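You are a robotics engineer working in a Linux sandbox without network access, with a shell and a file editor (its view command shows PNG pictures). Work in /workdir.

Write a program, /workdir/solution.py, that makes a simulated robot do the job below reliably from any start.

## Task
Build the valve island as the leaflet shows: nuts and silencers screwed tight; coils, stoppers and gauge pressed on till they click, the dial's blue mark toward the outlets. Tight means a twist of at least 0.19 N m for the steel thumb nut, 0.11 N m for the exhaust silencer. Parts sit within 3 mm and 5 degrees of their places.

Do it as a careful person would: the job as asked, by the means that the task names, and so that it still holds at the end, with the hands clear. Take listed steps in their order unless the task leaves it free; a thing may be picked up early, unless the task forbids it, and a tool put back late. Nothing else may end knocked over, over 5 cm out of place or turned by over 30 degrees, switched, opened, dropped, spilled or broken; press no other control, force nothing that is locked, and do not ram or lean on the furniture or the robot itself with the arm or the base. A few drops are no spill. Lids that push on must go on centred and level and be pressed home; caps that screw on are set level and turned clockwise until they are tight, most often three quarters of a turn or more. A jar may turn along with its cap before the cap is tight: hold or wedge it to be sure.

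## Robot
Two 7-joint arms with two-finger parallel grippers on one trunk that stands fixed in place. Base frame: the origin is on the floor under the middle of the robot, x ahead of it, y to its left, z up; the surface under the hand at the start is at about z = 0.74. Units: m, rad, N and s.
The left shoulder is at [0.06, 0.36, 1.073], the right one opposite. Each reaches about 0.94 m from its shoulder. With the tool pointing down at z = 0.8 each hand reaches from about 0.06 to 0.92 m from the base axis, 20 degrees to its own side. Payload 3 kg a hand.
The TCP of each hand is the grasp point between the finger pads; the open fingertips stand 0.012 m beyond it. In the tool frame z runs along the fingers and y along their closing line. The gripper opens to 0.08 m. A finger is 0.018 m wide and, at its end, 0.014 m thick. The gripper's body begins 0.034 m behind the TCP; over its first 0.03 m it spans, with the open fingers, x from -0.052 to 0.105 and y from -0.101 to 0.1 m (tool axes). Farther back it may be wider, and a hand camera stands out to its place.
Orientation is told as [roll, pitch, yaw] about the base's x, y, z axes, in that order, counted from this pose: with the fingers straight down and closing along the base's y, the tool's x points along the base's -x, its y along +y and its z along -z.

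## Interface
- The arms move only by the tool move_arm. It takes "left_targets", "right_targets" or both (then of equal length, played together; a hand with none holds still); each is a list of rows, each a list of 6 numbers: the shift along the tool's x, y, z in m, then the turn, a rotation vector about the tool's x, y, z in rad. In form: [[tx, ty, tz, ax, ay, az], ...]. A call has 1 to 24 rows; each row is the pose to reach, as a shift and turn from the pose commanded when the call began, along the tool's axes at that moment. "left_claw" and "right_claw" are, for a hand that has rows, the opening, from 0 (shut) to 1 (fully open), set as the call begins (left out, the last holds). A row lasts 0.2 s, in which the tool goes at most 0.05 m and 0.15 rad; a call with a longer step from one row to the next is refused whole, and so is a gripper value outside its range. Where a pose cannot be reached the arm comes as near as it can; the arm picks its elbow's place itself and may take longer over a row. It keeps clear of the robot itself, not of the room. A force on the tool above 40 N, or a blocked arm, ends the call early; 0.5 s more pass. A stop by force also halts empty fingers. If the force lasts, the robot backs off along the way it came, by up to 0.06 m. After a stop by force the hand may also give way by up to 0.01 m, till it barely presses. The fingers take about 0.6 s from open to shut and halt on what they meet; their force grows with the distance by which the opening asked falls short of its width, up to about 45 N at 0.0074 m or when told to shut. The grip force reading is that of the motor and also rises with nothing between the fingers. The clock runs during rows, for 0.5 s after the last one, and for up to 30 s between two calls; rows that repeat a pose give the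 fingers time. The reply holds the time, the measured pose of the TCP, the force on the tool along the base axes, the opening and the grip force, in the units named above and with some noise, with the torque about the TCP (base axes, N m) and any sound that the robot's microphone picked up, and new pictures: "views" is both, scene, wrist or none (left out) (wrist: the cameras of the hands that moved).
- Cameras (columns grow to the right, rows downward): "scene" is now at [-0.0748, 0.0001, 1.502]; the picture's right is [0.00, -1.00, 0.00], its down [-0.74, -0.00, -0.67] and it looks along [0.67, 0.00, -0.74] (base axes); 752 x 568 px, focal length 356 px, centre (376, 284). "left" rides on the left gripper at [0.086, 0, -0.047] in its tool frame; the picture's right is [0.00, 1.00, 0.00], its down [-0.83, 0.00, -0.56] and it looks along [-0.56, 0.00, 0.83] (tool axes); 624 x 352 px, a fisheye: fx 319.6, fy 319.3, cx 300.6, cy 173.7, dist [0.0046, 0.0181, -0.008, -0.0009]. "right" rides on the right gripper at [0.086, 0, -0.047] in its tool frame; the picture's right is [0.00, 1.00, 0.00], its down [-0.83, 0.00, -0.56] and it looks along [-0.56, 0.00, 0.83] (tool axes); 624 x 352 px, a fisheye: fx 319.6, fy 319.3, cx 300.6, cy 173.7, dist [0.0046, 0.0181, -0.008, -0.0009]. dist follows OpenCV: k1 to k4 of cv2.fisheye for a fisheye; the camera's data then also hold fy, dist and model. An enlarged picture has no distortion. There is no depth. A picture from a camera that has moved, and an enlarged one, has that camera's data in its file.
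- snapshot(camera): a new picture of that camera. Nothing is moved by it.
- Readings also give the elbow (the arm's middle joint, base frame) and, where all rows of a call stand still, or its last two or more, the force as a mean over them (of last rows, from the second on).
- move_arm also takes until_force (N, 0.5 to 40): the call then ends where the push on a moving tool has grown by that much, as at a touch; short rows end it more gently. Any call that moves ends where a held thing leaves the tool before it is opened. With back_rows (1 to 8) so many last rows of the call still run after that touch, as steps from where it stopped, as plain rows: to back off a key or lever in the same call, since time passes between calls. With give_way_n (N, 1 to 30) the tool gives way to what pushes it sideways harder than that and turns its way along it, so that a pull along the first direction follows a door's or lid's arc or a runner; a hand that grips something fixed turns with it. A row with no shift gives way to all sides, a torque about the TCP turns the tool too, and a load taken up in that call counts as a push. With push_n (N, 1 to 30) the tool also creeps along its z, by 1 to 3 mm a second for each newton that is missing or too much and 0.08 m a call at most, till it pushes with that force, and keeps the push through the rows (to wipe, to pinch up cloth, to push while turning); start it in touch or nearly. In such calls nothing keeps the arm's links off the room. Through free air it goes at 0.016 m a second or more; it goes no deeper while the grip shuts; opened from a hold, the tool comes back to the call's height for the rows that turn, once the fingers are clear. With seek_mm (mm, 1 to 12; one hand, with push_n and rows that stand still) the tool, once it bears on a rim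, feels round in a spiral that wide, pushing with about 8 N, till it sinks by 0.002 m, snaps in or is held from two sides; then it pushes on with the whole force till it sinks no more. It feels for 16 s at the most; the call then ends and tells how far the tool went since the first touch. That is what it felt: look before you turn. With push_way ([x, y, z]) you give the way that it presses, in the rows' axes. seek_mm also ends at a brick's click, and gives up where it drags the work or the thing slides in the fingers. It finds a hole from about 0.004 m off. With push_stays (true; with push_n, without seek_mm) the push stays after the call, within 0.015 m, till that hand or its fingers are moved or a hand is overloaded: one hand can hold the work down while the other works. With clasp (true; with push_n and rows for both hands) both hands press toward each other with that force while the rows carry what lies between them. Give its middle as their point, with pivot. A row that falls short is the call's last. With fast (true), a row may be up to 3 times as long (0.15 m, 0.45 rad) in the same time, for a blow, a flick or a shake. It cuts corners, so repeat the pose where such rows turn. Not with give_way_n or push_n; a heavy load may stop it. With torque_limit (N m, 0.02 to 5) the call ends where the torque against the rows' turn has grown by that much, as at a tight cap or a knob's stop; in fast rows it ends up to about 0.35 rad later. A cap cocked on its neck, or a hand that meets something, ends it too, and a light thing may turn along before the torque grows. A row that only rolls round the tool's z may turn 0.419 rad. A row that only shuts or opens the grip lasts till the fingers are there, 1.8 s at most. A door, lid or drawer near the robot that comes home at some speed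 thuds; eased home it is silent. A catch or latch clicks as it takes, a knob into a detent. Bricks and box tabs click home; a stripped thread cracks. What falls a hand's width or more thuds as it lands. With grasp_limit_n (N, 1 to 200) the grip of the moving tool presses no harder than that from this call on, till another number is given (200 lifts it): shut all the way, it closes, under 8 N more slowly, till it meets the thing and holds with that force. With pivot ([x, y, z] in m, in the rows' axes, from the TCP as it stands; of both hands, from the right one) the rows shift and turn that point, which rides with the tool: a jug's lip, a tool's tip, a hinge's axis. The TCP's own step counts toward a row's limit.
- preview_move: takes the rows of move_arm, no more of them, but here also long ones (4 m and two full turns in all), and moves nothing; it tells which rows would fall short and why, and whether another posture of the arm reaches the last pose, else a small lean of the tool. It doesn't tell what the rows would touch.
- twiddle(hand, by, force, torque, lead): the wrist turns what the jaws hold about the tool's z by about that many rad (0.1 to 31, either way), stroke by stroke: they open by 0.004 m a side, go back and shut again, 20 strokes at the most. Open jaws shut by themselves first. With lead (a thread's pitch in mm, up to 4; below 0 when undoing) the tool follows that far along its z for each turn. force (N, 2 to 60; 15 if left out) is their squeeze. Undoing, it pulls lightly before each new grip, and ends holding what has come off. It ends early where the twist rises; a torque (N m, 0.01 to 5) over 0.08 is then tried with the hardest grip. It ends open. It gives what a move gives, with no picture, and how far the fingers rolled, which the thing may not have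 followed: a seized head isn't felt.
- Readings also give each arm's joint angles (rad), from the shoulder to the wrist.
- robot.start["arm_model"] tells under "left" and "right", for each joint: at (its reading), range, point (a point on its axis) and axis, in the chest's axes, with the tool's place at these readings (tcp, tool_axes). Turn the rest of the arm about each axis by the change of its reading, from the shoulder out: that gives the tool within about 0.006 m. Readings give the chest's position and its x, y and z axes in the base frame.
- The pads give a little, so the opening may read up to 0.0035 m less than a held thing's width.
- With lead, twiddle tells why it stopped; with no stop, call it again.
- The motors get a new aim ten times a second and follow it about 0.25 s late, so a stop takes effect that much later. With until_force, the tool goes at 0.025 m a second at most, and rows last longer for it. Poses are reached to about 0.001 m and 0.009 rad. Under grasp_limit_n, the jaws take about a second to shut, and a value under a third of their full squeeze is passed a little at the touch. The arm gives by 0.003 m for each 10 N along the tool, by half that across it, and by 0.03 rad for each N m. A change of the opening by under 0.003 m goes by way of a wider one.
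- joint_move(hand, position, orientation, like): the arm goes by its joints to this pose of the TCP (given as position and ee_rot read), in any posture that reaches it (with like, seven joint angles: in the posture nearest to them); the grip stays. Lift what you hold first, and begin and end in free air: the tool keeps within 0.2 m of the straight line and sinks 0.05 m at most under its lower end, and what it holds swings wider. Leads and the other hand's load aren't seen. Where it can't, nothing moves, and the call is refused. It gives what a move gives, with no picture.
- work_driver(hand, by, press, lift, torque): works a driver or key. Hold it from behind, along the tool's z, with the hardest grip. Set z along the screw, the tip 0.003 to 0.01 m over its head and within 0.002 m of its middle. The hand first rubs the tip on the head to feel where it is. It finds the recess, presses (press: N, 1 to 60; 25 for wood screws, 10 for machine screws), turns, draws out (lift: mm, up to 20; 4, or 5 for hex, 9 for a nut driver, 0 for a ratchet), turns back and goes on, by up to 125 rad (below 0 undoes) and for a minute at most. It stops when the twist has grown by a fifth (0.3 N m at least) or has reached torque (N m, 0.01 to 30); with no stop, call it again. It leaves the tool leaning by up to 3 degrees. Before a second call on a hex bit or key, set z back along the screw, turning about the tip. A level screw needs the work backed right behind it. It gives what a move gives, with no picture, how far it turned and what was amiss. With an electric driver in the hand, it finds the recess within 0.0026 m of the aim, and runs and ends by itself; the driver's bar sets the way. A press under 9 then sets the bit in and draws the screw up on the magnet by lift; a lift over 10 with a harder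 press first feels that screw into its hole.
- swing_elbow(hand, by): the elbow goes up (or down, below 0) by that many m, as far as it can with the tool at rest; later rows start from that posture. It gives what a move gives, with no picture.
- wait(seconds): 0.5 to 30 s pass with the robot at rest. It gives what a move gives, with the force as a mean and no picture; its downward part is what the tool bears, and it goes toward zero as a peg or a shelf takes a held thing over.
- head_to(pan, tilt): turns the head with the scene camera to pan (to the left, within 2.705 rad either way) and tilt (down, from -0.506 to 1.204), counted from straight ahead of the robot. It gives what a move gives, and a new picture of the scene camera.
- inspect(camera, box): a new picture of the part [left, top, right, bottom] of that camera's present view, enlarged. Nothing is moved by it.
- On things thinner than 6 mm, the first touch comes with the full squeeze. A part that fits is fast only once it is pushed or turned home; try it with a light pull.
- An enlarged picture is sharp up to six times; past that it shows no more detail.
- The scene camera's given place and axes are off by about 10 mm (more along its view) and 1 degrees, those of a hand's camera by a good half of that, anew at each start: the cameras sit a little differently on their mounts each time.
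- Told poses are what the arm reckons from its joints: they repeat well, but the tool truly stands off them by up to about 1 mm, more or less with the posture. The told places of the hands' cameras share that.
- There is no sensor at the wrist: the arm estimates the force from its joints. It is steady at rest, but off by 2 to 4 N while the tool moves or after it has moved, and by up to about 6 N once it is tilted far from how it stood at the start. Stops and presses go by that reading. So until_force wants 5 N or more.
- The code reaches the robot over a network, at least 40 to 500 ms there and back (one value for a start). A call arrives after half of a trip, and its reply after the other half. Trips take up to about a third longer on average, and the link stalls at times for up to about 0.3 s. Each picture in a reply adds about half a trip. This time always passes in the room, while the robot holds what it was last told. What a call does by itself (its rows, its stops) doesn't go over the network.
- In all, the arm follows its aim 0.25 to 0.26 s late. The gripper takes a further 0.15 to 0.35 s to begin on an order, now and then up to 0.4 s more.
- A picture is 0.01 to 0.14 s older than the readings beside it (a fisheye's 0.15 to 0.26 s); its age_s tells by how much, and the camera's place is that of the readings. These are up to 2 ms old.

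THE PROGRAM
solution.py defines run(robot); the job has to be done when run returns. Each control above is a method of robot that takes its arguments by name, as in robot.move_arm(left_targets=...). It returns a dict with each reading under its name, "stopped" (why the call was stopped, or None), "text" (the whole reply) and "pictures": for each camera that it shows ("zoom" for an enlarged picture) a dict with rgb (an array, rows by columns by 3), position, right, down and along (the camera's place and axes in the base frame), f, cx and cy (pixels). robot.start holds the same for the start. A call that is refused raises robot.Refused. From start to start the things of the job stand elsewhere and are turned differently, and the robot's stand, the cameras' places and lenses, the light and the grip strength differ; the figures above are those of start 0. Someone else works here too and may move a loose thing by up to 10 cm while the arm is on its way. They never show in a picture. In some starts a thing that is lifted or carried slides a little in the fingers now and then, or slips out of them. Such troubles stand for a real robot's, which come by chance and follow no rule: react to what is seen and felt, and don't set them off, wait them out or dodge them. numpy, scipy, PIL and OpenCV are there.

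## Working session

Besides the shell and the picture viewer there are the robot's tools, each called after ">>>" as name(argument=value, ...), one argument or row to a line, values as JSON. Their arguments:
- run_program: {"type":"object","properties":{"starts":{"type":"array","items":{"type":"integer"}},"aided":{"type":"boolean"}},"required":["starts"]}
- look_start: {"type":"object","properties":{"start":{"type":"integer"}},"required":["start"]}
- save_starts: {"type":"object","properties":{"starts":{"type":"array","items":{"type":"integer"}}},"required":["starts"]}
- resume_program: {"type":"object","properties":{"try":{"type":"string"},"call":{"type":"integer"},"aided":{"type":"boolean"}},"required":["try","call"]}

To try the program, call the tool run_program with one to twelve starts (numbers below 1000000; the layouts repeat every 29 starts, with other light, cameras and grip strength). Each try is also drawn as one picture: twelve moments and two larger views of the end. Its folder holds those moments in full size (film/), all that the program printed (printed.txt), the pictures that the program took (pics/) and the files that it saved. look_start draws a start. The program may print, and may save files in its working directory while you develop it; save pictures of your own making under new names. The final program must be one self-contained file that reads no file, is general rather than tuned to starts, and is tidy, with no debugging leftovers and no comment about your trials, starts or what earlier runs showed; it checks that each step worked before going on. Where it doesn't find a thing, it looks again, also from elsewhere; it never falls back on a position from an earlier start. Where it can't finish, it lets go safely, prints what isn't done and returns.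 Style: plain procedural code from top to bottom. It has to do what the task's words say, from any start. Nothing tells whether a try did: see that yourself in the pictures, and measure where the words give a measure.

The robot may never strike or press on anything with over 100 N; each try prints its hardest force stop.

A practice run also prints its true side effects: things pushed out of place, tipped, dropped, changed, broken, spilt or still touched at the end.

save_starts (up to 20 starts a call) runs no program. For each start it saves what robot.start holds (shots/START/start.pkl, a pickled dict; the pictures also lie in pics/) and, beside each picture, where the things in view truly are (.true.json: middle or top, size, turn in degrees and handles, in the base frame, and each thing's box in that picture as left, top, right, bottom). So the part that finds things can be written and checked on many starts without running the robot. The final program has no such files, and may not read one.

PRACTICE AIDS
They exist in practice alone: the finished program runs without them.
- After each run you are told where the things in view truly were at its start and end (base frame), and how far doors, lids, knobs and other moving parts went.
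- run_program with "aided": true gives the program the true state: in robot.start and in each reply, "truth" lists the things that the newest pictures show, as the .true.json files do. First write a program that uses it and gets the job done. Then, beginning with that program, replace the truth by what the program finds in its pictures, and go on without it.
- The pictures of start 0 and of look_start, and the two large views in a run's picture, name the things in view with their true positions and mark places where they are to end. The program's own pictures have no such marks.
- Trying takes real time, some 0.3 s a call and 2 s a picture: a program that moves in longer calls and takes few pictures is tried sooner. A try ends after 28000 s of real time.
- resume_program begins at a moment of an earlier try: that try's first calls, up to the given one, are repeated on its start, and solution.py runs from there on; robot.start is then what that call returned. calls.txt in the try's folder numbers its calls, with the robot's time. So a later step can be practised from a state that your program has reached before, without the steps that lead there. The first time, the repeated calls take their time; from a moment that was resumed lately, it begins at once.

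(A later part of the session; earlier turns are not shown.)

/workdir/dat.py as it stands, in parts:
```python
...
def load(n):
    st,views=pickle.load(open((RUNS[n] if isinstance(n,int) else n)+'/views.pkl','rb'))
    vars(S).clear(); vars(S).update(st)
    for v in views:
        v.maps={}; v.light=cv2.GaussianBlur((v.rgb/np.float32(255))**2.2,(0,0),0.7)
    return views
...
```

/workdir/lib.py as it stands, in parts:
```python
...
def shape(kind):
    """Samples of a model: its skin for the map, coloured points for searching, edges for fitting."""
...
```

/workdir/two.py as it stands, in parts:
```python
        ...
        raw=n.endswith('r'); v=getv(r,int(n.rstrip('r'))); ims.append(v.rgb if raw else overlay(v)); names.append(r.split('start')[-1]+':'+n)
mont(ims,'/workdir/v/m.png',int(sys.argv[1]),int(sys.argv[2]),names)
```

>>> run_program(
  starts=[20,21,22,23,24,25],
)

```text
start 20: the program ran to its end; ended at 1381 s after 637 calls; force stops 0; side effects: none; picture: runs/021_start20/film.png
truly, at the start (base frame, m): valve manifold middle [0.68, 0.003, 0.778], turned -91.0 degrees; solenoid valve middle [0.85, 0.291, 0.763], turned -174.0 degrees; solenoid valve middle [0.54, 0.303, 0.771], turned -23.0 degrees; solenoid valve middle [0.724, 0.482, 0.763], turned -44.0 degrees; solenoid valve middle [0.551, 0.188, 0.771], turned -3.0 degrees; clamp bar middle [0.62, 0.354, 0.752], turned 87.0 degrees; valve coil middle [0.519, 0.129, 0.752], turned -97.0 degrees; valve coil middle [0.601, 0.141, 0.752], turned 179.0 degrees; valve coil middle [0.729, 0.2, 0.76], turned -125.0 degrees; valve coil middle [0.79, 0.129, 0.752], turned -156.0 degrees; steel thumb nut middle [0.48, -0.007, 0.752], turned -173.0 degrees; exhaust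 silencer middle [0.783, -0.182, 0.76], turned 76.0 degrees; blanking stopper middle [0.498, -0.148, 0.753], turned 168.0 degrees; steel thumb nut middle [0.71, -0.356, 0.76], turned -145.0 degrees; exhaust silencer middle [0.608, -0.357, 0.768], turned -112.0 degrees; blanking stopper middle [0.536, -0.404, 0.761], turned -71.0 degrees
truly, at the end (base frame, m): valve manifold middle [0.678, 0.003, 0.778], turned -92.0 degrees; solenoid valve middle [0.707, -0.058, 0.789], turned -92.0 degrees; solenoid valve middle [0.712, 0.061, 0.789], turned -92.0 degrees; solenoid valve middle [0.71, 0.022, 0.789], turned -92.0 degrees; solenoid valve middle [0.709, -0.019, 0.789], turned -92.0 degrees; clamp bar middle [0.696, 0.003, 0.8], turned 88.0 degrees; valve coil middle [0.726, 0.061, 0.809], turned -15.0 degrees; valve coil middle [0.721, -0.058, 0.809], turned 93.0 degrees; valve coil middle [0.724, 0.021, 0.809], turned 116.0 degrees; valve coil middle [0.723, -0.019, 0.809], turned 129.0 degrees; steel thumb nut middle [0.699, 0.104, 0.816], turned -172.0 degrees; exhaust silencer middle [0.647, 0.099, 0.777], turned -113.0 degrees; blanking stopper middle [0.642, -0.044, 0.769], turned 139.0 degrees; steel thumb nut middle [0.691, -0.1, 0.816], turned 171.0 degrees; exhaust silencer middle [0.64, -0.091, 0.777], turned 10.0 degrees; blanking stopper middle [0.645, 0.052, 0.769], turned -77.0 degrees
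The valve island is built.

start 21: the program ran to its end; ended at 1904 s after 731 calls; force stops 0; side effects: none; picture: runs/021_start21/film.png
truly, at the start (base frame, m): valve manifold middle [0.679, 0.019, 0.778], turned -95.0 degrees; solenoid valve middle [0.757, 0.404, 0.771], turned 176.0 degrees; solenoid valve middle [0.832, 0.334, 0.768], turned -123.0 degrees; solenoid valve middle [0.778, 0.21, 0.771], turned -118.0 degrees; solenoid valve middle [0.681, 0.328, 0.771], turned -147.0 degrees; clamp bar middle [0.593, 0.342, 0.752], turned 68.0 degrees; valve coil middle [0.602, 0.191, 0.76], turned 85.0 degrees; valve coil middle [0.732, 0.462, 0.752], turned 1.0 degrees; valve coil middle [0.5, -0.013, 0.752], turned -23.0 degrees; valve coil middle [0.482, 0.089, 0.752], turned -99.0 degrees; steel thumb nut middle [0.892, -0.254, 0.752], turned 98.0 degrees; exhaust silencer middle [0.795, 0.038, 0.76], turned 57.0 degrees; blanking stopper middle [0.46, -0.16, 0.753], turned 103.0 degrees; steel thumb nut middle [0.706, -0.302, 0.76], turned -135.0 degrees; exhaust silencer middle [0.566, 0.021, 0.76], turned 159.0 degrees; blanking stopper middle [0.79, -0.181, 0.761], turned -164.0 degrees
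truly, at the end (base frame, m): valve manifold middle [0.677, 0.018, 0.778], turned -95.0 degrees; solenoid valve middle [0.71, 0.035, 0.789], turned -94.0 degrees; solenoid valve middle [0.706, -0.004, 0.789], turned -95.0 degrees; solenoid valve middle [0.703, -0.044, 0.789], turned -95.0 degrees; solenoid valve middle [0.713, 0.075, 0.789], turned -95.0 degrees; clamp bar middle [0.695, 0.017, 0.8], turned 85.0 degrees; valve coil middle [0.727, 0.074, 0.809], turned 129.0 degrees; valve coil middle [0.717, -0.045, 0.809], turned -27.0 degrees; valve coil middle [0.724, 0.034, 0.809], turned -85.0 degrees; valve coil middle [0.72, -0.005, 0.809], turned -108.0 degrees; steel thumb nut middle [0.686, -0.085, 0.816], turned -7.0 degrees; exhaust silencer middle [0.635, -0.073, 0.777], turned -112.0 degrees; blanking stopper middle [0.639, -0.027, 0.769], turned -111.0 degrees; steel thumb nut middle [0.703, 0.118, 0.816], turned 50.0 degrees; exhaust silencer middle [0.651, 0.116, 0.777], turned 111.0 degrees; blanking stopper middle [0.647, 0.069, 0.769], turned -23.0 degrees
Trouble: the coil has left the fingers.
Trouble: the coil has left the fingers.
Trouble: the coil has left the fingers.
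Trouble: the coil has left the fingers.
Trouble: the coil has left the fingers.
The valve island is built.

start 22: the program ran to its end; ended at 1345 s after 596 calls; force stops 0; side effects: none; picture: runs/021_start22/film.png
truly, at the start (base frame, m): valve manifold middle [0.573, 0.106, 0.778], turned -148.0 degrees; solenoid valve middle [0.522, 0.366, 0.771], turned -87.0 degrees; solenoid valve middle [0.708, 0.583, 0.763], turned -109.0 degrees; solenoid valve middle [0.757, 0.286, 0.771], turned 124.0 degrees; solenoid valve middle [0.926, 0.538, 0.763], turned 163.0 degrees; clamp bar middle [0.693, 0.426, 0.752], turned 1.0 degrees; valve coil middle [0.697, 0.391, 0.76], turned -78.0 degrees; valve coil middle [0.531, 0.269, 0.76], turned 98.0 degrees; valve coil middle [0.744, 0.374, 0.76], turned 46.0 degrees; valve coil middle [0.799, 0.167, 0.752], turned 164.0 degrees; steel thumb nut middle [0.578, -0.073, 0.76], turned -6.0 degrees; exhaust silencer middle [0.797, -0.005, 0.76], turned -90.0 degrees; blanking stopper middle [0.692, -0.244, 0.761], turned 39.0 degrees; steel thumb nut middle [0.678, -0.169, 0.76], turned -25.0 degrees; exhaust silencer middle [0.743, -0.152, 0.768], turned -58.0 degrees; blanking stopper middle [0.622, -0.261, 0.761], turned 108.0 degrees
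truly, at the end (base frame, m): valve manifold middle [0.571, 0.107, 0.778], turned -148.0 degrees; solenoid valve middle [0.604, 0.091, 0.789], turned -148.0 degrees; solenoid valve middle [0.57, 0.07, 0.789], turned -148.0 degrees; solenoid valve middle [0.638, 0.111, 0.789], turned -148.0 degrees; solenoid valve middle [0.536, 0.049, 0.789], turned -148.0 degrees; clamp bar middle [0.58, 0.091, 0.8], turned 32.0 degrees; valve coil middle [0.612, 0.079, 0.809], turned -148.0 degrees; valve coil middle [0.578, 0.058, 0.809], turned 33.0 degrees; valve coil middle [0.646, 0.099, 0.809], turned -14.0 degrees; valve coil middle [0.543, 0.037, 0.809], turned 56.0 degrees; steel thumb nut middle [0.667, 0.145, 0.816], turned -15.0 degrees; exhaust silencer middle [0.472, 0.086, 0.777], turned -95.0 degrees; blanking stopper middle [0.512, 0.111, 0.769], turned 37.0 degrees; steel thumb nut middle [0.493, 0.038, 0.816], turned 55.0 degrees; exhaust silencer middle [0.633, 0.186, 0.777], turned 3.0 degrees; blanking stopper middle [0.593, 0.161, 0.769], turned 152.0 degrees
Trouble: the valve is not where it was a moment ago.
The valve island is built.

start 23: the program ran to its end; ended at 1457 s after 605 calls; force stops 0; side effects: none; picture: runs/021_start23/film.png
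truly, at the start (base frame, m): valve manifold middle [0.613, 0.009, 0.778], turned 11.0 degrees; solenoid valve middle [0.72, 0.448, 0.763], turned -157.0 degrees; solenoid valve middle [0.793, 0.082, 0.763], turned 11.0 degrees; solenoid valve middle [0.599, 0.456, 0.763], turned 91.0 degrees; solenoid valve middle [0.755, 0.31, 0.771], turned -11.0 degrees; clamp bar middle [0.592, 0.285, 0.752], turned -90.0 degrees; valve coil middle [0.55, 0.261, 0.76], turned 108.0 degrees; valve coil middle [0.44, 0.328, 0.752], turned -24.0 degrees; valve coil middle [0.903, 0.357, 0.752], turned -13.0 degrees; valve coil middle [0.5, 0.178, 0.752], turned -92.0 degrees; steel thumb nut middle [0.678, -0.131, 0.752], turned 29.0 degrees; exhaust silencer middle [0.647, -0.369, 0.768], turned 152.0 degrees; blanking stopper middle [0.801, -0.311, 0.761], turned -110.0 degrees; steel thumb nut middle [0.904, -0.373, 0.752], turned 110.0 degrees; exhaust silencer middle [0.557, -0.172, 0.768], turned 29.0 degrees; blanking stopper middle [0.612, -0.157, 0.753], turned 5.0 degrees
truly, at the end (base frame, m): valve manifold middle [0.613, 0.009, 0.778], turned 10.0 degrees; solenoid valve middle [0.627, 0.044, 0.789], turned 10.0 degrees; solenoid valve middle [0.666, 0.051, 0.789], turned 10.0 degrees; solenoid valve middle [0.549, 0.029, 0.789], turned 10.0 degrees; solenoid valve middle [0.588, 0.036, 0.789], turned 10.0 degrees; clamp bar middle [0.61, 0.027, 0.8], turned -170.0 degrees; valve coil middle [0.546, 0.043, 0.809], turned -6.0 degrees; valve coil middle [0.586, 0.05, 0.809], turned -136.0 degrees; valve coil middle [0.625, 0.057, 0.809], turned -127.0 degrees; valve coil middle [0.664, 0.065, 0.809], turned 68.0 degrees; steel thumb nut middle [0.51, 0.008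, 0.816], turned 111.0 degrees; exhaust silencer middle [0.713, -0.007, 0.777], turned -178.0 degrees; blanking stopper middle [0.666, -0.016, 0.769], turned -49.0 degrees; steel thumb nut middle [0.71, 0.045, 0.816], turned 155.0 degrees; exhaust silencer middle [0.526, -0.042, 0.777], turned 82.0 degrees; blanking stopper middle [0.572, -0.033, 0.769], turned 29.0 degrees
Trouble: the valve is not where it was a moment ago.
The valve island is built.

start 24: the program ran to its end; ended at 1418 s after 660 calls; force stops 0; side effects: none; picture: runs/021_start24/film.png
truly, at the start (base frame, m): valve manifold middle [0.721, -0.009, 0.778], turned -90.0 degrees; solenoid valve middle [0.881, 0.368, 0.768], turned 57.0 degrees; solenoid valve middle [0.849, 0.11, 0.763], turned 171.0 degrees; solenoid valve middle [0.809, 0.377, 0.771], turned 20.0 degrees; solenoid valve middle [0.567, 0.206, 0.768], turned -38.0 degrees; clamp bar middle [0.642, 0.285, 0.752], turned -90.0 degrees; valve coil middle [0.555, 0.32, 0.752], turned -75.0 degrees; valve coil middle [0.616, 0.043, 0.752], turned 56.0 degrees; valve coil middle [0.688, 0.37, 0.76], turned 165.0 degrees; valve coil middle [0.883, 0.208, 0.752], turned -85.0 degrees; steel thumb nut middle [0.611, -0.097, 0.752], turned 118.0 degrees; exhaust silencer middle [0.662, -0.326, 0.768], turned 129.0 degrees; blanking stopper middle [0.7, -0.384, 0.761], turned 84.0 degrees; steel thumb nut middle [0.641, -0.175, 0.76], turned 8.0 degrees; exhaust silencer middle [0.775, -0.263, 0.768], turned 100.0 degrees; blanking stopper middle [0.702, -0.285, 0.761], turned -120.0 degrees
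truly, at the end (base frame, m): valve manifold middle [0.719, -0.009, 0.778], turned -91.0 degrees; solenoid valve middle [0.75, -0.029, 0.789], turned -91.0 degrees; solenoid valve middle [0.75, -0.069, 0.789], turned -90.0 degrees; solenoid valve middle [0.751, 0.051, 0.789], turned -90.0 degrees; solenoid valve middle [0.75, 0.011, 0.789], turned -90.0 degrees; clamp bar middle [0.737, -0.009, 0.8], turned -91.0 degrees; valve coil middle [0.764, -0.029, 0.809], turned 164.0 degrees; valve coil middle [0.764, 0.011, 0.809], turned -74.0 degrees; valve coil middle [0.765, 0.051, 0.809], turned 10.0 degrees; valve coil middle [0.764, -0.069, 0.809], turned 155.0 degrees; steel thumb nut middle [0.737, 0.093, 0.816], turned 74.0 degrees; exhaust silencer middle [0.683, -0.103, 0.777], turned -139.0 degrees; blanking stopper middle [0.685, 0.04, 0.769], turned 55.0 degrees; steel thumb nut middle [0.735, -0.111, 0.816], turned -9.0 degrees; exhaust silencer middle [0.685, 0.087, 0.777], turned -147.0 degrees; blanking stopper middle [0.684, -0.056, 0.769], turned -49.0 degrees
Trouble: the valve is not where it was a moment ago.
The valve island is built.

start 25: the program ran to its end; ended at 2312 s after 897 calls; force stops 0; side effects: vi coil1 on the floor; picture: runs/021_start25/film.png
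truly, at the start (base frame, m): valve manifold middle [0.751, -0.029, 0.778], turned -89.0 degrees; solenoid valve middle [0.524, 0.258, 0.77], turned 110.0 degrees; solenoid valve middle [0.83, 0.301, 0.768], turned 66.0 degrees; solenoid valve middle [0.643, 0.367, 0.771], turned -174.0 degrees; solenoid valve middle [0.627, -0.084, 0.763], turned 9.0 degrees; clamp bar middle [0.482, 0.016, 0.744], turned -94.0 degrees; valve coil middle [0.843, 0.42, 0.752], turned -138.0 degrees; valve coil middle [0.755, 0.39, 0.76], turned 26.0 degrees; valve coil middle [0.642, 0.129, 0.752], turned -158.0 degrees; valve coil middle [0.603, -0.021, 0.752], turned 162.0 degrees; steel thumb nut middle [0.918, -0.23, 0.752], turned -16.0 degrees; exhaust silencer middle [0.743, -0.306, 0.768], turned -104.0 degrees; blanking stopper middle [0.515, -0.252, 0.753], turned -18.0 degrees; steel thumb nut middle [0.564, -0.312, 0.76], turned 52.0 degrees; exhaust silencer middle [0.546, -0.13, 0.76], turned 174.0 degrees; blanking stopper middle [0.655, -0.402, 0.761], turned -98.0 degrees
truly, at the end (base frame, m): valve manifold middle [0.745, -0.028, 0.778], turned -89.0 degrees; solenoid valve middle [0.778, -0.047, 0.789], turned -89.0 degrees; solenoid valve middle [0.778, -0.087, 0.789], turned -88.0 degrees; solenoid valve middle [0.776, 0.032, 0.789], turned -89.0 degrees; solenoid valve middle [0.776, -0.008, 0.789], turned -89.0 degrees; clamp bar middle [0.764, -0.028, 0.8], turned -89.0 degrees; valve coil middle [0.79, 0.033, 0.809], turned -77.0 degrees; valve coil middle [0.571, 1.085, 0.012], turned -21.0 degrees; valve coil middle [0.79, -0.007, 0.809], turned -132.0 degrees; valve coil middle [0.792, -0.047, 0.809], turned 33.0 degrees; steel thumb nut middle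 [0.765, -0.13, 0.816], turned -32.0 degrees; exhaust silencer middle [0.709, 0.066, 0.777], turned -37.0 degrees; blanking stopper middle [0.515, -0.252, 0.753], turned -18.0 degrees; steel thumb nut middle [0.761, 0.074, 0.816], turned 13.0 degrees; exhaust silencer middle [0.713, -0.124, 0.777], turned -38.0 degrees; blanking stopper middle [0.655, -0.402, 0.761], turned -98.0 degrees
Trouble: the pictures do not show the coil in its seat.
Trouble: the coil is not where it was a moment ago.
Trouble: no picture shows a loose coil.
Trouble: no picture shows a loose coil.
Trouble: no picture shows a loose coil.
Trouble: no picture shows a loose coil.
Trouble: no picture shows a loose coil.
Trouble: no picture shows a loose coil.
Trouble: no picture shows a loose coil.
Trouble: no picture shows a loose coil.
Trouble: no picture shows a loose coil.
Trouble: no picture shows a loose coil.
Trouble: no picture shows a loose coil.
Trouble: no picture shows a loose coil.
Not done: coil, stopper, stopper, gauge
```

```bash
cd /workdir; ls runs/021_start25/pics | grep -v json | wc -l; ls runs/021_start25/pics | grep -v json | tr '\n' ' ' | cut -c1-3000; grep -c . runs/021_start25/calls.txt; tail -3 runs/021_start25/calls.txt
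```

```text
267
000_left.png 000_right.png 000_scene.png 004_zoom.png 007_zoom.png 009_zoom.png 012_zoom.png 014_zoom.png 017_zoom.png 023_zoom.png 025_zoom.png 028_zoom.png 030_zoom.png 033_zoom.png 037_zoom.png 038_zoom.png 039_zoom.png 040_zoom.png 044_zoom.png 046_zoom.png 055_zoom.png 062_zoom.png 067_zoom.png 070_zoom.png 077_zoom.png 084_zoom.png 087_zoom.png 089_zoom.png 098_zoom.png 104_zoom.png 108_zoom.png 111_zoom.png 119_zoom.png 128_zoom.png 130_zoom.png 139_zoom.png 146_zoom.png 148_zoom.png 150_zoom.png 157_zoom.png 164_zoom.png 166_zoom.png 169_zoom.png 175_zoom.png 185_zoom.png 188_zoom.png 194_zoom.png 209_zoom.png 211_zoom.png 240_zoom.png 245_zoom.png 247_zoom.png 255_zoom.png 261_zoom.png 263_zoom.png 271_zoom.png 282_zoom.png 284_zoom.png 323_zoom.png 330_zoom.png 345_zoom.png 349_zoom.png 362_zoom.png 364_zoom.png 366_zoom.png 373_zoom.png 394_zoom.png 398_zoom.png 448_zoom.png 454_zoom.png 456_zoom.png 465_zoom.png 486_zoom.png 488_zoom.png 541_zoom.png 545_zoom.png 547_zoom.png 554_zoom.png 562_zoom.png 564_zoom.png 566_zoom.png 568_zoom.png 569_zoom.png 570_zoom.png 572_zoom.png 576_zoom.png 578_zoom.png 582_zoom.png 583_zoom.png 584_zoom.png 586_zoom.png 588_zoom.png 594_zoom.png 602_zoom.png 604_zoom.png 606_zoom.png 612_zoom.png 619_zoom.png 625_zoom.png 627_zoom.png 635_zoom.png 642_zoom.png 644_zoom.png 645_zoom.png 646_zoom.png 648_zoom.png 650_zoom.png 653_zoom.png 655_zoom.png 658_zoom.png 661_zoom.png 664_zoom.png 666_zoom.png 668_zoom.png 669_zoom.png 670_zoom.png 671_zoom.png 672_zoom.png 673_zoom.png 675_zoom.png 677_zoom.png 680_zoom.png 682_zoom.png 685_zoom.png 687_zoom.png 690_zoom.png 693_zoom.png 695_zoom.png 696_zoom.png 697_zoom.png 698_zoom.png 699_zoom.png 700_zoom.png 702_zoom.png 704_zoom.png 707_zoom.png 709_zoom.png 712_zoom.png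 714_zoom.png 717_zoom.png 719_zoom.png 721_zoom.png 722_zoom.png 723_zoom.png 724_zoom.png 726_zoom.png 727_zoom.png 729_zoom.png 731_zoom.png 734_zoom.png 736_zoom.png 739_zoom.png 741_zoom.png 744_zoom.png 746_zoom.png 748_zoom.png 749_zoom.png 750_zoom.png 751_zoom.png 752_zoom.png 753_zoom.png 755_zoom.png 757_zoom.png 761_zoom.png 763_zoom.png 766_zoom.png 768_zoom.png 771_zoom.png 773_zoom.png 775_zoom.png 776_zoom.png 777_zoom.png 778_zoom.png 779_zoom.png 780_zoom.png 782_zoom.png 784_zoom.png 787_zoom.png 789_zoom.png 792_zoom.png 795_zoom.png 798_zoom.png 800_zoom.png 802_zoom.png 803_zoom.png 804_zoom.png 805_zoom.png 806_zoom.png 807_zoom.png 809_zoom.png 811_zoom.png 814_zoom.png 816_zoom.png 819_zoom.png 821_zoom.png 824_zoom.png 826_zoom.png 828_zoom.png 829_zoom.png 830_zoom.png 831_zoom.png 833_zoom.png 834_zoom.png 836_zoom.png 838_zoom.png 841_zoom.png 843_zoom.png 846_zoom.png 848_zoom.png 851_zoom.png 853_zoom.png 855_zoom.png 856_zoom.png 857_zoom.png 858_zoom.png 859_zoom.png 860_zoom.png 862_zoom.png 864_zoom.png 867_zoom.png 869_zoom.png 873_zoom.png 875_zoom.png 878_zoom.png 880_zoom.png 882_zoom.png 883_zoom.png 884_zoom.png 885_zoom.png 886_zoom.png 887_zoom
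897
895 2308.1 s move_arm
896 2308.3 s inspect
897 2311.9 s move_arm
```

View /workdir/runs/021_start25/film.png

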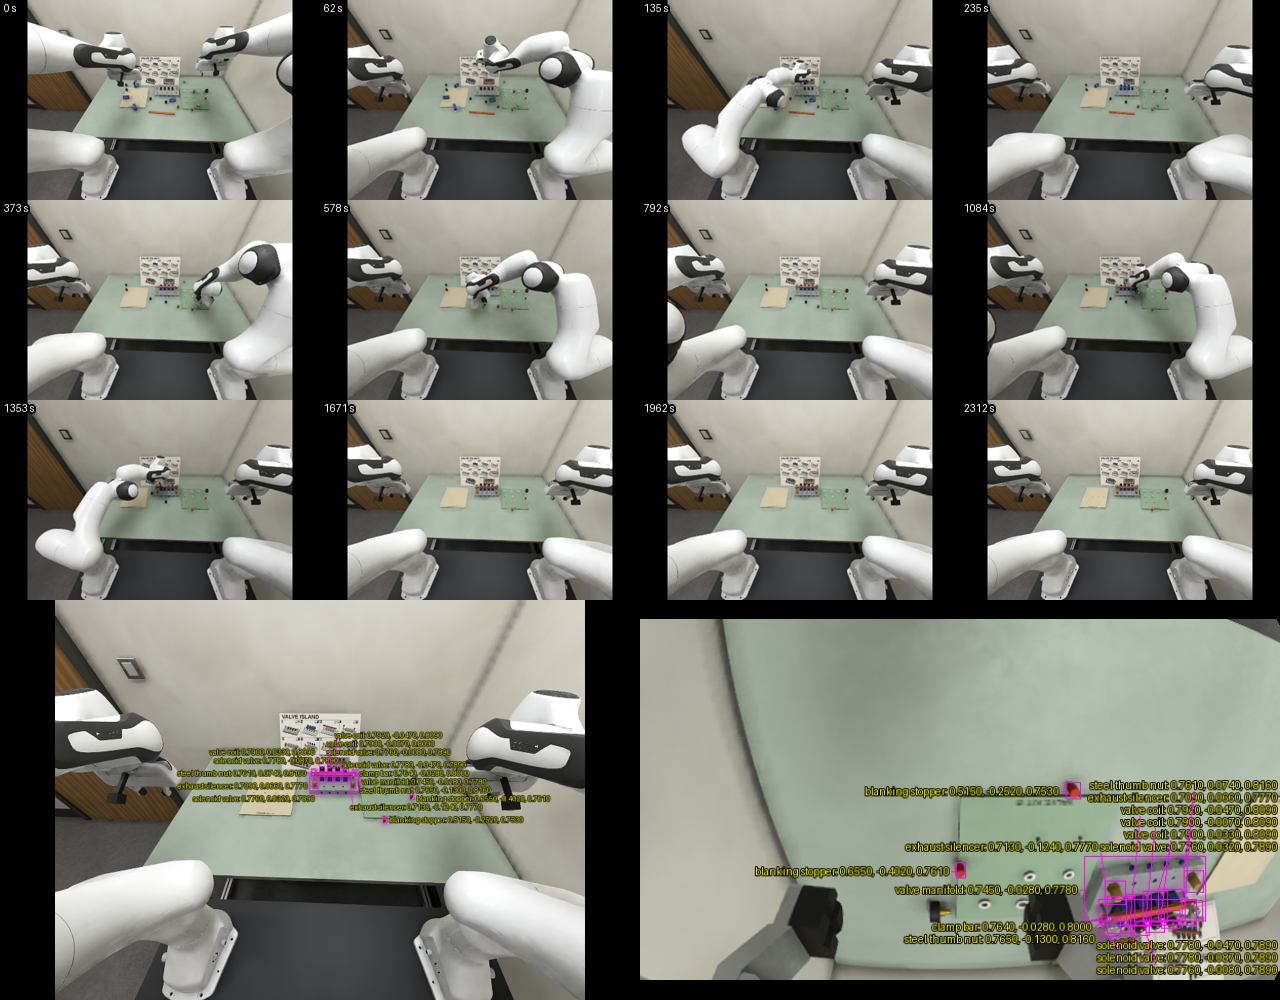

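```bash
cd /workdir; cat > pm.py <<'E'
import sys,glob,cv2,numpy as np
# python3 pm.py RUN cols size first last  -> montage of the program's pictures between two calls
r=glob.glob('/workdir/runs/'+sys.argv[1])[0]; cols,size=int(sys.argv[2]),int(sys.argv[3])
fs=sorted(glob.glob(r+'/pics/*.png'),key=lambda f:int(f.split('/')[-1].split('_')[0]))
num=lambda f:int(f.split('/')[-1].split('_')[0])
if ',' in sys.argv[4]: want=[int(x) for x in sys.argv[4].split(',') if x]; fs=[f for f in fs if num(f) in want]
else: fs=[f for f in fs if int(sys.argv[4])<=num(f)<=int(sys.argv[5])]
rows=(len(fs)+cols-1)//cols; M=np.zeros((rows*size,cols*size,3),np.uint8)
for i,f in enumerate(fs):
    im=cv2.imread(f); s=size/max(im.shape[:2]); im=cv2.resize(im,None,fx=s,fy=s,interpolation=cv2.INTER_AREA)[:size,:size]
    cv2.putText(im,str(num(f)),(3,16),0,.6,(255,0,255),2); M[i//cols*size:i//cols*size+im.shape[0],i%cols*size:i%cols*size+im.shape[1]]=im
cv2.imwrite('/workdir/v/m.png',M)
E
python3 pm.py 021_start25 4 400 545 578; sed -n '543,580p' runs/021_start25/calls.txt | awk '{printf "%s:%s:%s ",$1,$2,substr($4,1,4)}'
```

```text
543:1347.7:move 544:1350.0:move 545:1351.4:move 546:1353.0:move 547:1354.5:move 548:1354.8:insp 549:1363.9:move 550:1364.2:insp 551:1372.1:move 552:1372.4:insp 553:1376.8:move 554:1379.3:move 555:1380.7:move 556:1382.7:move 557:1385.5:move 558:1385.8:insp 559:1389.9:move 560:1391.5:move 561:1393.8:move 562:1395.2:move 563:1396.8:move 564:1398.3:move 565:1398.6:insp 566:1406.1:move 567:1410.5:move 568:1412.1:move 569:1413.7:join 570:1415.5:move 571:1415.7:insp 572:1421.4:move 573:1421.7:insp 574:1425.9:move 575:1428.3:move 576:1429.7:move 577:1431.6:move 578:1433.0:move 579:1437.7:move 580:1437.9:insp 
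```

View /workdir/v/m.png

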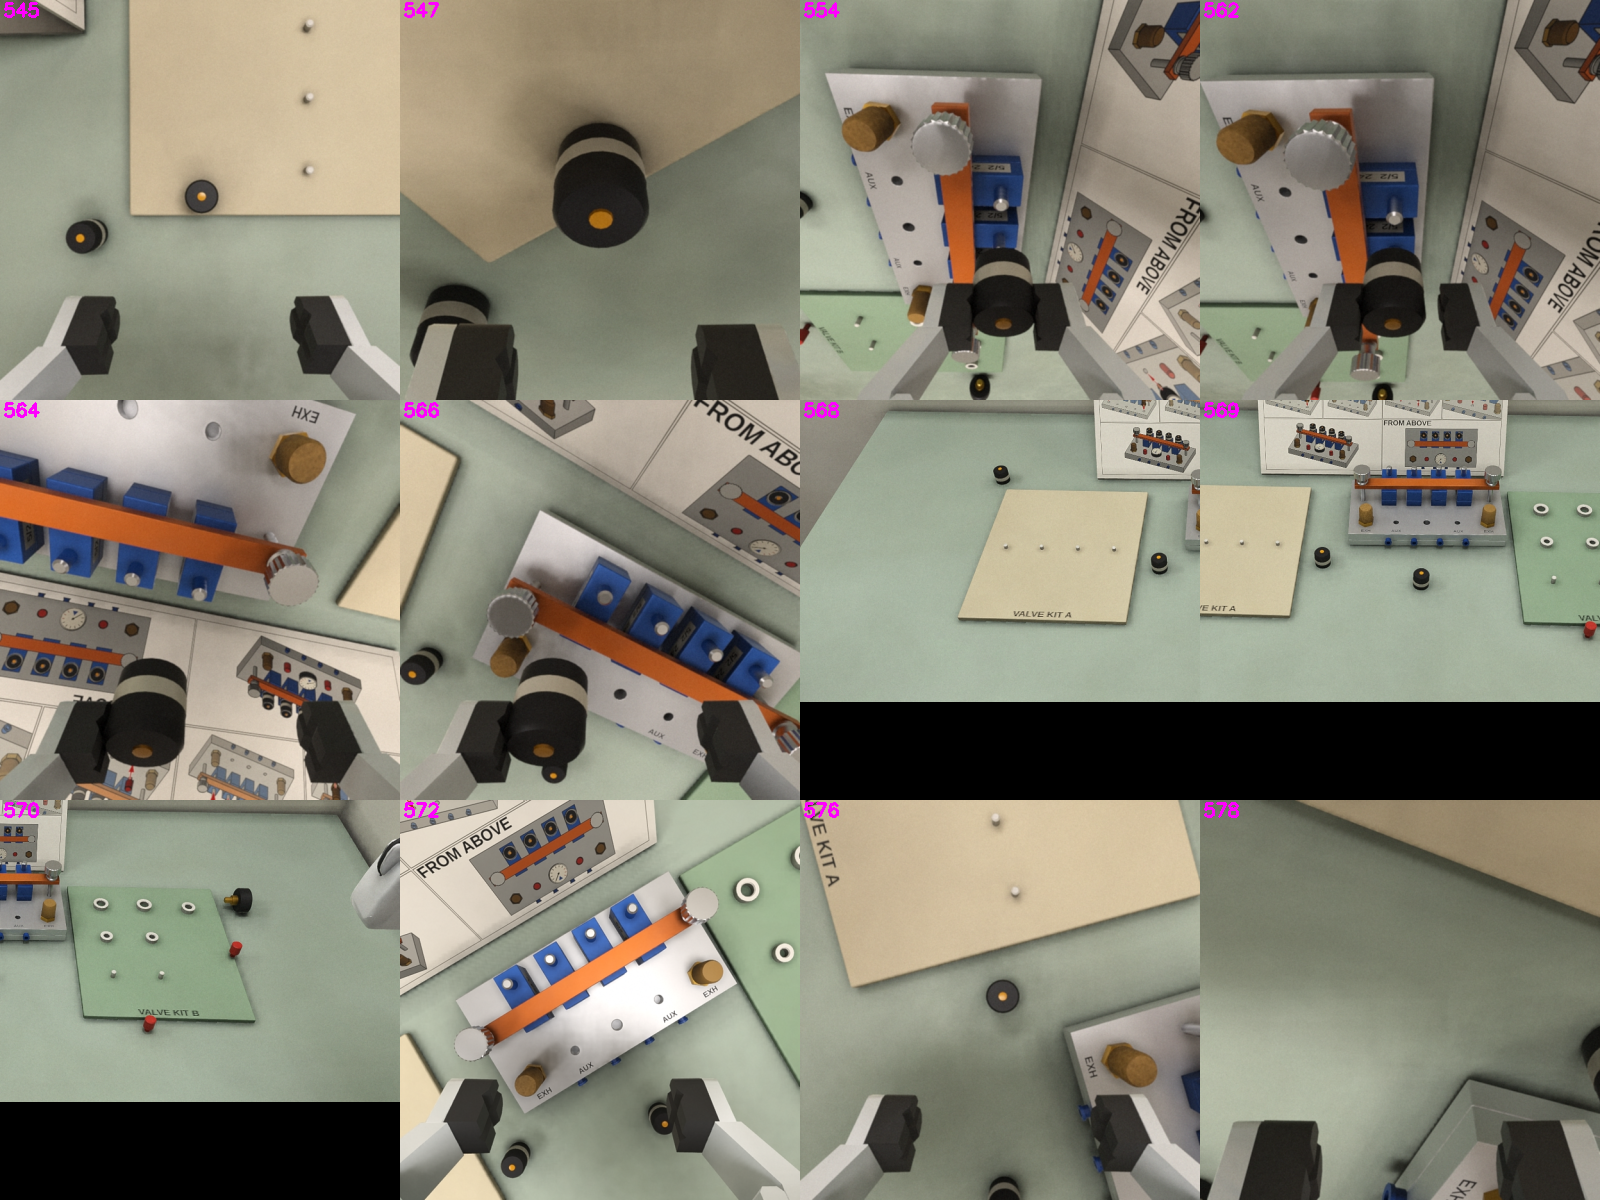

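```bash
cd /workdir; python3 - <<'E'
import cv2,numpy as np,json
r='runs/021_start25/pics/'
ims=[]
for n,(x,y,w) in ((554,(.5,.75,.22)),(562,(.5,.75,.22)),(564,(.35,.8,.22)),(566,(.35,.8,.22))):
    im=cv2.imread(r+f'{n}_zoom.png'); H,W=im.shape[:2]; print(n,im.shape)
    c=im[int((y-w)*H):int(min(y+w,1)*H),int((x-w)*W):int((x+w)*W)]
    c=cv2.resize(c,(700,700),interpolation=cv2.INTER_CUBIC); c=(255*(c/255.)**0.5).astype(np.uint8); ims.append(c)
cv2.imwrite('v/m.png',np.vstack([np.hstack(ims[:2]),np.hstack(ims[2:])]))
print(open(r+'562_zoom.json').read()[:900])
E
sed -n '534,566p' runs/021_start25/calls.txt | awk '{printf "%s:%s:%s ",$1,$2,substr($4,1,4)}'
```

```text
554 (624, 624, 3)
562 (624, 624, 3)
564 (624, 624, 3)
566 (624, 624, 3)
{"position": [0.7926, 0.1169, 0.9124], "right": [0.9999, 0.0101, -0.0035], "down": [0.0103, -0.8294, 0.5586], "along": [0.0029, -0.5586, -0.8294], "f": 367.6, "cx": 305.8, "cy": 307.4, "age_s": 0.187}
534:1328.3:move 535:1328.6:insp 536:1332.3:move 537:1334.8:move 538:1336.2:move 539:1338.2:move 540:1342.3:move 541:1342.5:insp 542:1346.4:move 543:1347.7:move 544:1350.0:move 545:1351.4:move 546:1353.0:move 547:1354.5:move 548:1354.8:insp 549:1363.9:move 550:1364.2:insp 551:1372.1:move 552:1372.4:insp 553:1376.8:move 554:1379.3:move 555:1380.7:move 556:1382.7:move 557:1385.5:move 558:1385.8:insp 559:1389.9:move 560:1391.5:move 561:1393.8:move 562:1395.2:move 563:1396.8:move 564:1398.3:move 565:1398.6:insp 566:1406.1:move 
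```

View /workdir/v/m.png

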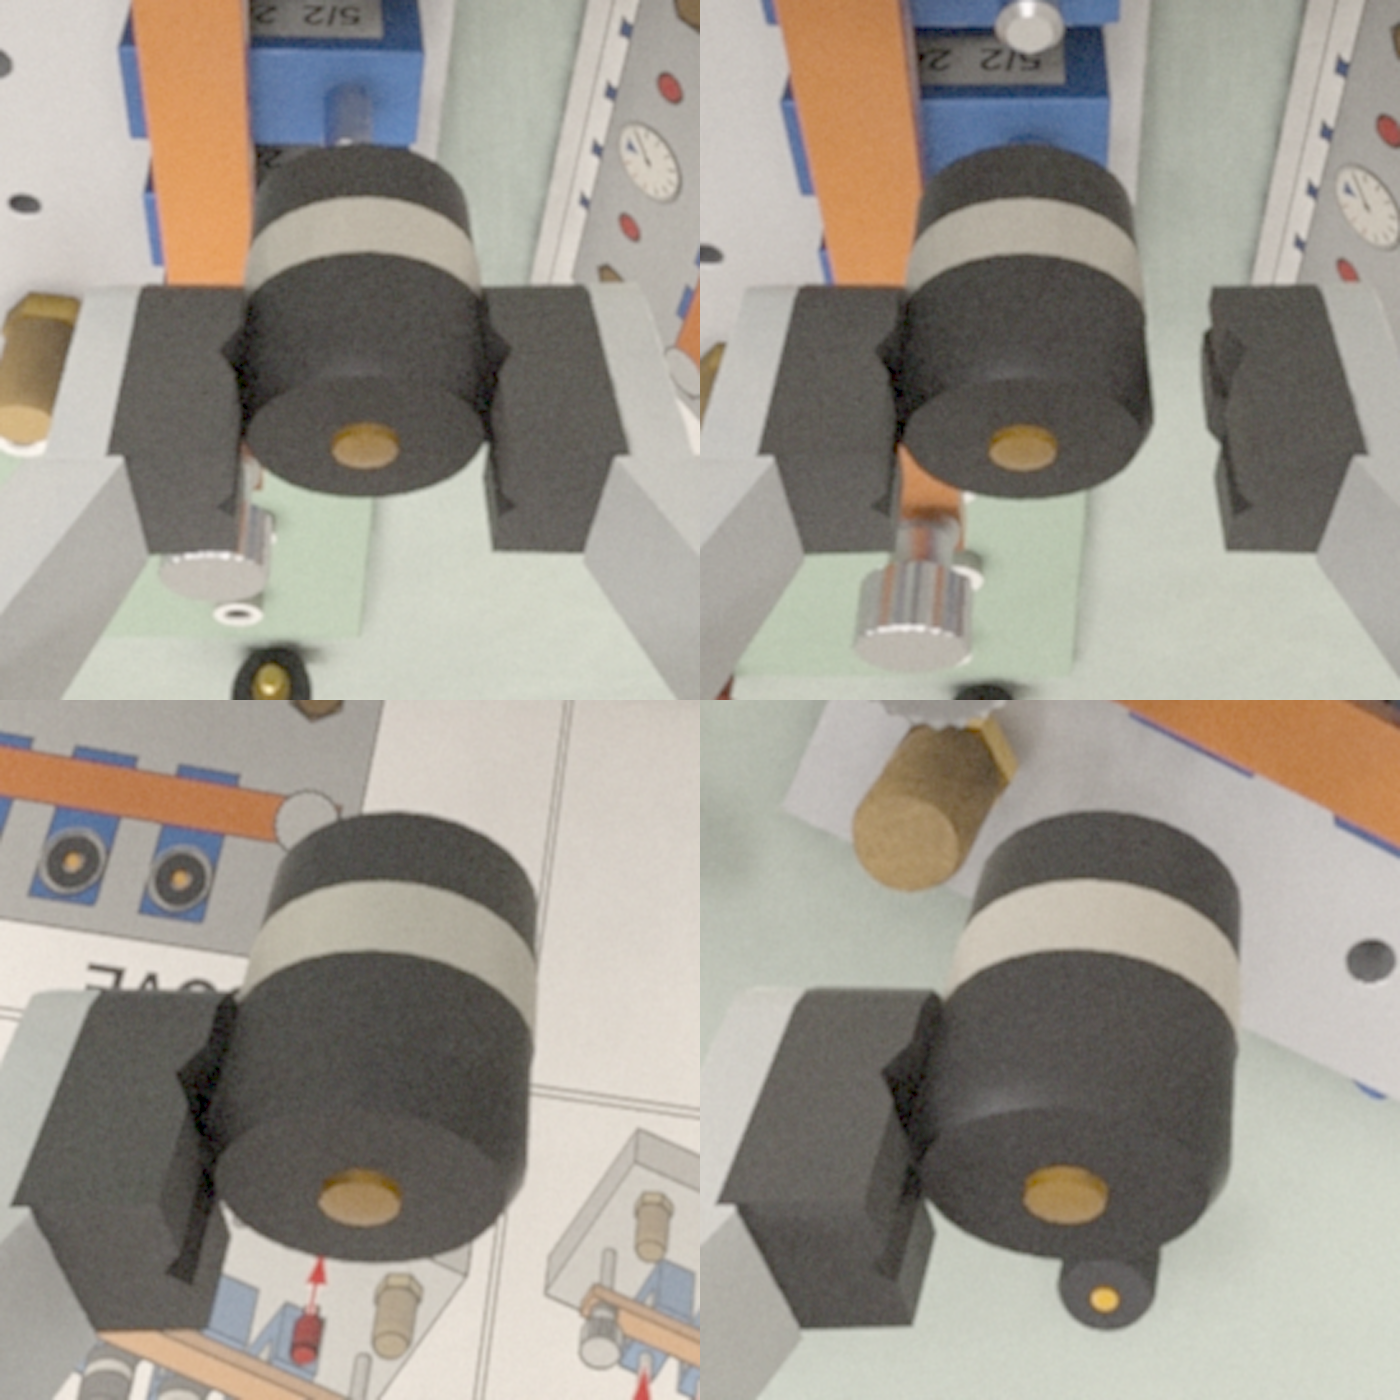

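```bash
cd /workdir; python3 - <<'E'
import json,glob
fs=sorted(glob.glob('runs/021_start21/pics/*_zoom.json'),key=lambda f:int(f.split('/')[-1].split('_')[0]))
o=[]
for f in fs:
    j=json.load(open(f)); n=int(f.split('/')[-1].split('_')[0])
    if n>400: o.append(f"{n}{'H' if j['position'][2]>1.4 else ''}")
print(' '.join(o))
E
```

```text
412 416 418 420 427 445 449 502 506 508 518H 519H 520H 522 524 526 533 540 542 544 552H 553H 554H 556 559 561 568H 569H 570H 574 576 579 585 592 596 598 606 614 616 622 627H 628H 629H 632 634 640 647 650 652 660 667 669 677 686 688 696H 697H 698H 700 703 705 712 718 720 727 734 736 738 744 751 753 755 762 769 771 773 781 788
```

```bash
cd /workdir; python3 pm.py 021_start21 6 280 502 705; awk '$2>1000 && $2<1750 {printf "%s:%s:%s ",$1,$2,substr($4,1,1)}' runs/021_start21/calls.txt | cut -c1-3000
```

```text
405:1001.3:m 406:1002.7:m 407:1005.5:m 408:1007.0:m 409:1008.8:m 410:1011.5:m 411:1013.0:m 412:1014.8:m 413:1017.5:m 414:1019.1:m 415:1021.0:m 416:1023.9:m 417:1025.5:m 418:1027.4:m 419:1029.9:m 420:1031.5:m 421:1033.5:m 422:1036.2:m 423:1037.6:m 424:1039.5:m 425:1041.9:m 426:1043.4:m 427:1045.2:m 428:1048.0:m 429:1049.6:m 430:1051.5:m 431:1054.3:m 432:1055.9:m 433:1057.7:m 434:1060.8:m 435:1062.3:m 436:1064.3:m 437:1066.7:m 438:1068.4:m 439:1070.2:m 440:1073.0:m 441:1074.6:m 442:1076.0:m 443:1078.0:m 444:1079.4:m 445:1082.0:m 446:1083.6:m 447:1085.0:m 448:1087.4:m 449:1089.2:m 450:1090.9:m 451:1091.2:i 452:1101.0:m 453:1103.3:m 454:1107.1:m 455:1107.5:i 456:1113.0:m 457:1113.4:i 458:1116.6:m 459:1119.0:m 460:1120.4:m 461:1122.5:m 462:1126.1:m 463:1128.0:m 464:1129.6:m 465:1133.4:m 466:1133.8:i 467:1134.3:i 468:1134.8:i 469:1145.1:m 470:1145.5:i 471:1172.7:m 472:1173.0:i 473:1178.2:m 474:1178.5:i 475:1181.9:m 476:1184.3:m 477:1185.8:m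 478:1187.6:m 479:1190.3:m 480:1190.6:i 481:1194.3:m 482:1195.7:m 483:1198.1:m 484:1199.6:m 485:1201.3:m 486:1202.9:m 487:1203.2:i 488:1210.7:m 489:1211.0:i 490:1215.1:m 491:1215.4:i 492:1219.0:m 493:1221.5:m 494:1222.9:m 495:1225.2:m 496:1227.1:m 497:1228.8:m 498:1232.6:m 499:1232.9:i 500:1233.4:i 501:1233.9:i 502:1243.5:m 503:1243.8:i 504:1264.6:m 505:1264.9:i 506:1270.0:m 507:1270.3:i 508:1274.0:m 509:1276.8:m 510:1278.6:m 511:1280.7:m 512:1283.6:m 513:1288.7:m 514:1289.2:i 515:1289.8:i 516:1290.3:i 517:1296.6:m 518:1300.4:j 519:1302.5:m 520:1302.8:i 521:1329.7:m 522:1330.0:i 523:1337.6:m 524:1337.9:i 525:1341.7:m 526:1344.2:m 527:1345.6:m 528:1347.6:m 529:1351.0:m 530:1351.3:i 531:1355.5:m 532:1357.0:m 533:1359.4:m 534:1360.9:m 535:1362.5:m 536:1364.2:m 537:1364.5:i 538:1380.5:m 539:1385.6:m 540:1388.0:m 541:1388.4:i 542:1395.3:m 543:1395.6:i 544:1400.3:m 545:1403.0:m 546:1404.4:m 547:1406.4:m 548:1411.6:m 549:1414.0:m 550:1414.4:i 551:1418.3:m 552:1420.2:m 553:1422.0:m 554:1423.6:m 555:1433.1:m 556:1435.7:j 557:1437.3:m 558:1437.7:i 559:1445.1:m 560:1445.4:i 561:1448.7:m 562:1451.3:m 563:1452.7:m 564:1454.6:m 565:1459.7:m 566:1460.1:i 567:1463.8:m 568:1465.7:m 569:1467.3:m 570:1472.3:m 571:1472.6:i 572:1473.1:i 573:1473.6:i 574:1490.7:m 575:1491.0:i 576:1495.8:m 577:1496.2:i 578:1499.2:m 579:1501.7:m 580:1503.2:m 581:1505.0:m 582:1509.4:m 583:1509.7:i 584:1514.0:m 585:1515.6:m 586:1518.1:m 587:1519.7:m 588:1521.4:m 589:1523.0:m 590:1523.4:i 591:1532.5:m 592:1536.3:m 593:1536.6:i 594:1543.8:m 595:1544.2:i 596:1548.0:m 597:1550.6:m 598:1552.0:m 599:1554.0:m 600:1556.6:m 601:1559.7:j 602:1561.7:m 603:1562.0:i 604:1565.6:m 605:1567.5:m 606:1569.3:m 607:1571.0:m 608:1578.4:m 609:1578.8:i 610:1586.3:m 611:1586.6:i 612:1590.2:m 613:1592.8:m 614:1594.0:m 615:1596.0:m 616:1598.4:m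 617:1603.8:j 618:1605.8:m 619:1606.2:i 620:1610.2:m 621:1612.0:m 622:1613.8:m 623:1615.5:m 624:1619.8:m 625:1625.1:j 626:1626.5:m 627:1629.9:m 628:1630.2:i 629:1634.2:m 630:1634.6:i 631:1638.2:m 632:1640.8:m 633:1642.2:m 634:1644.2:m 635:1647.5
```

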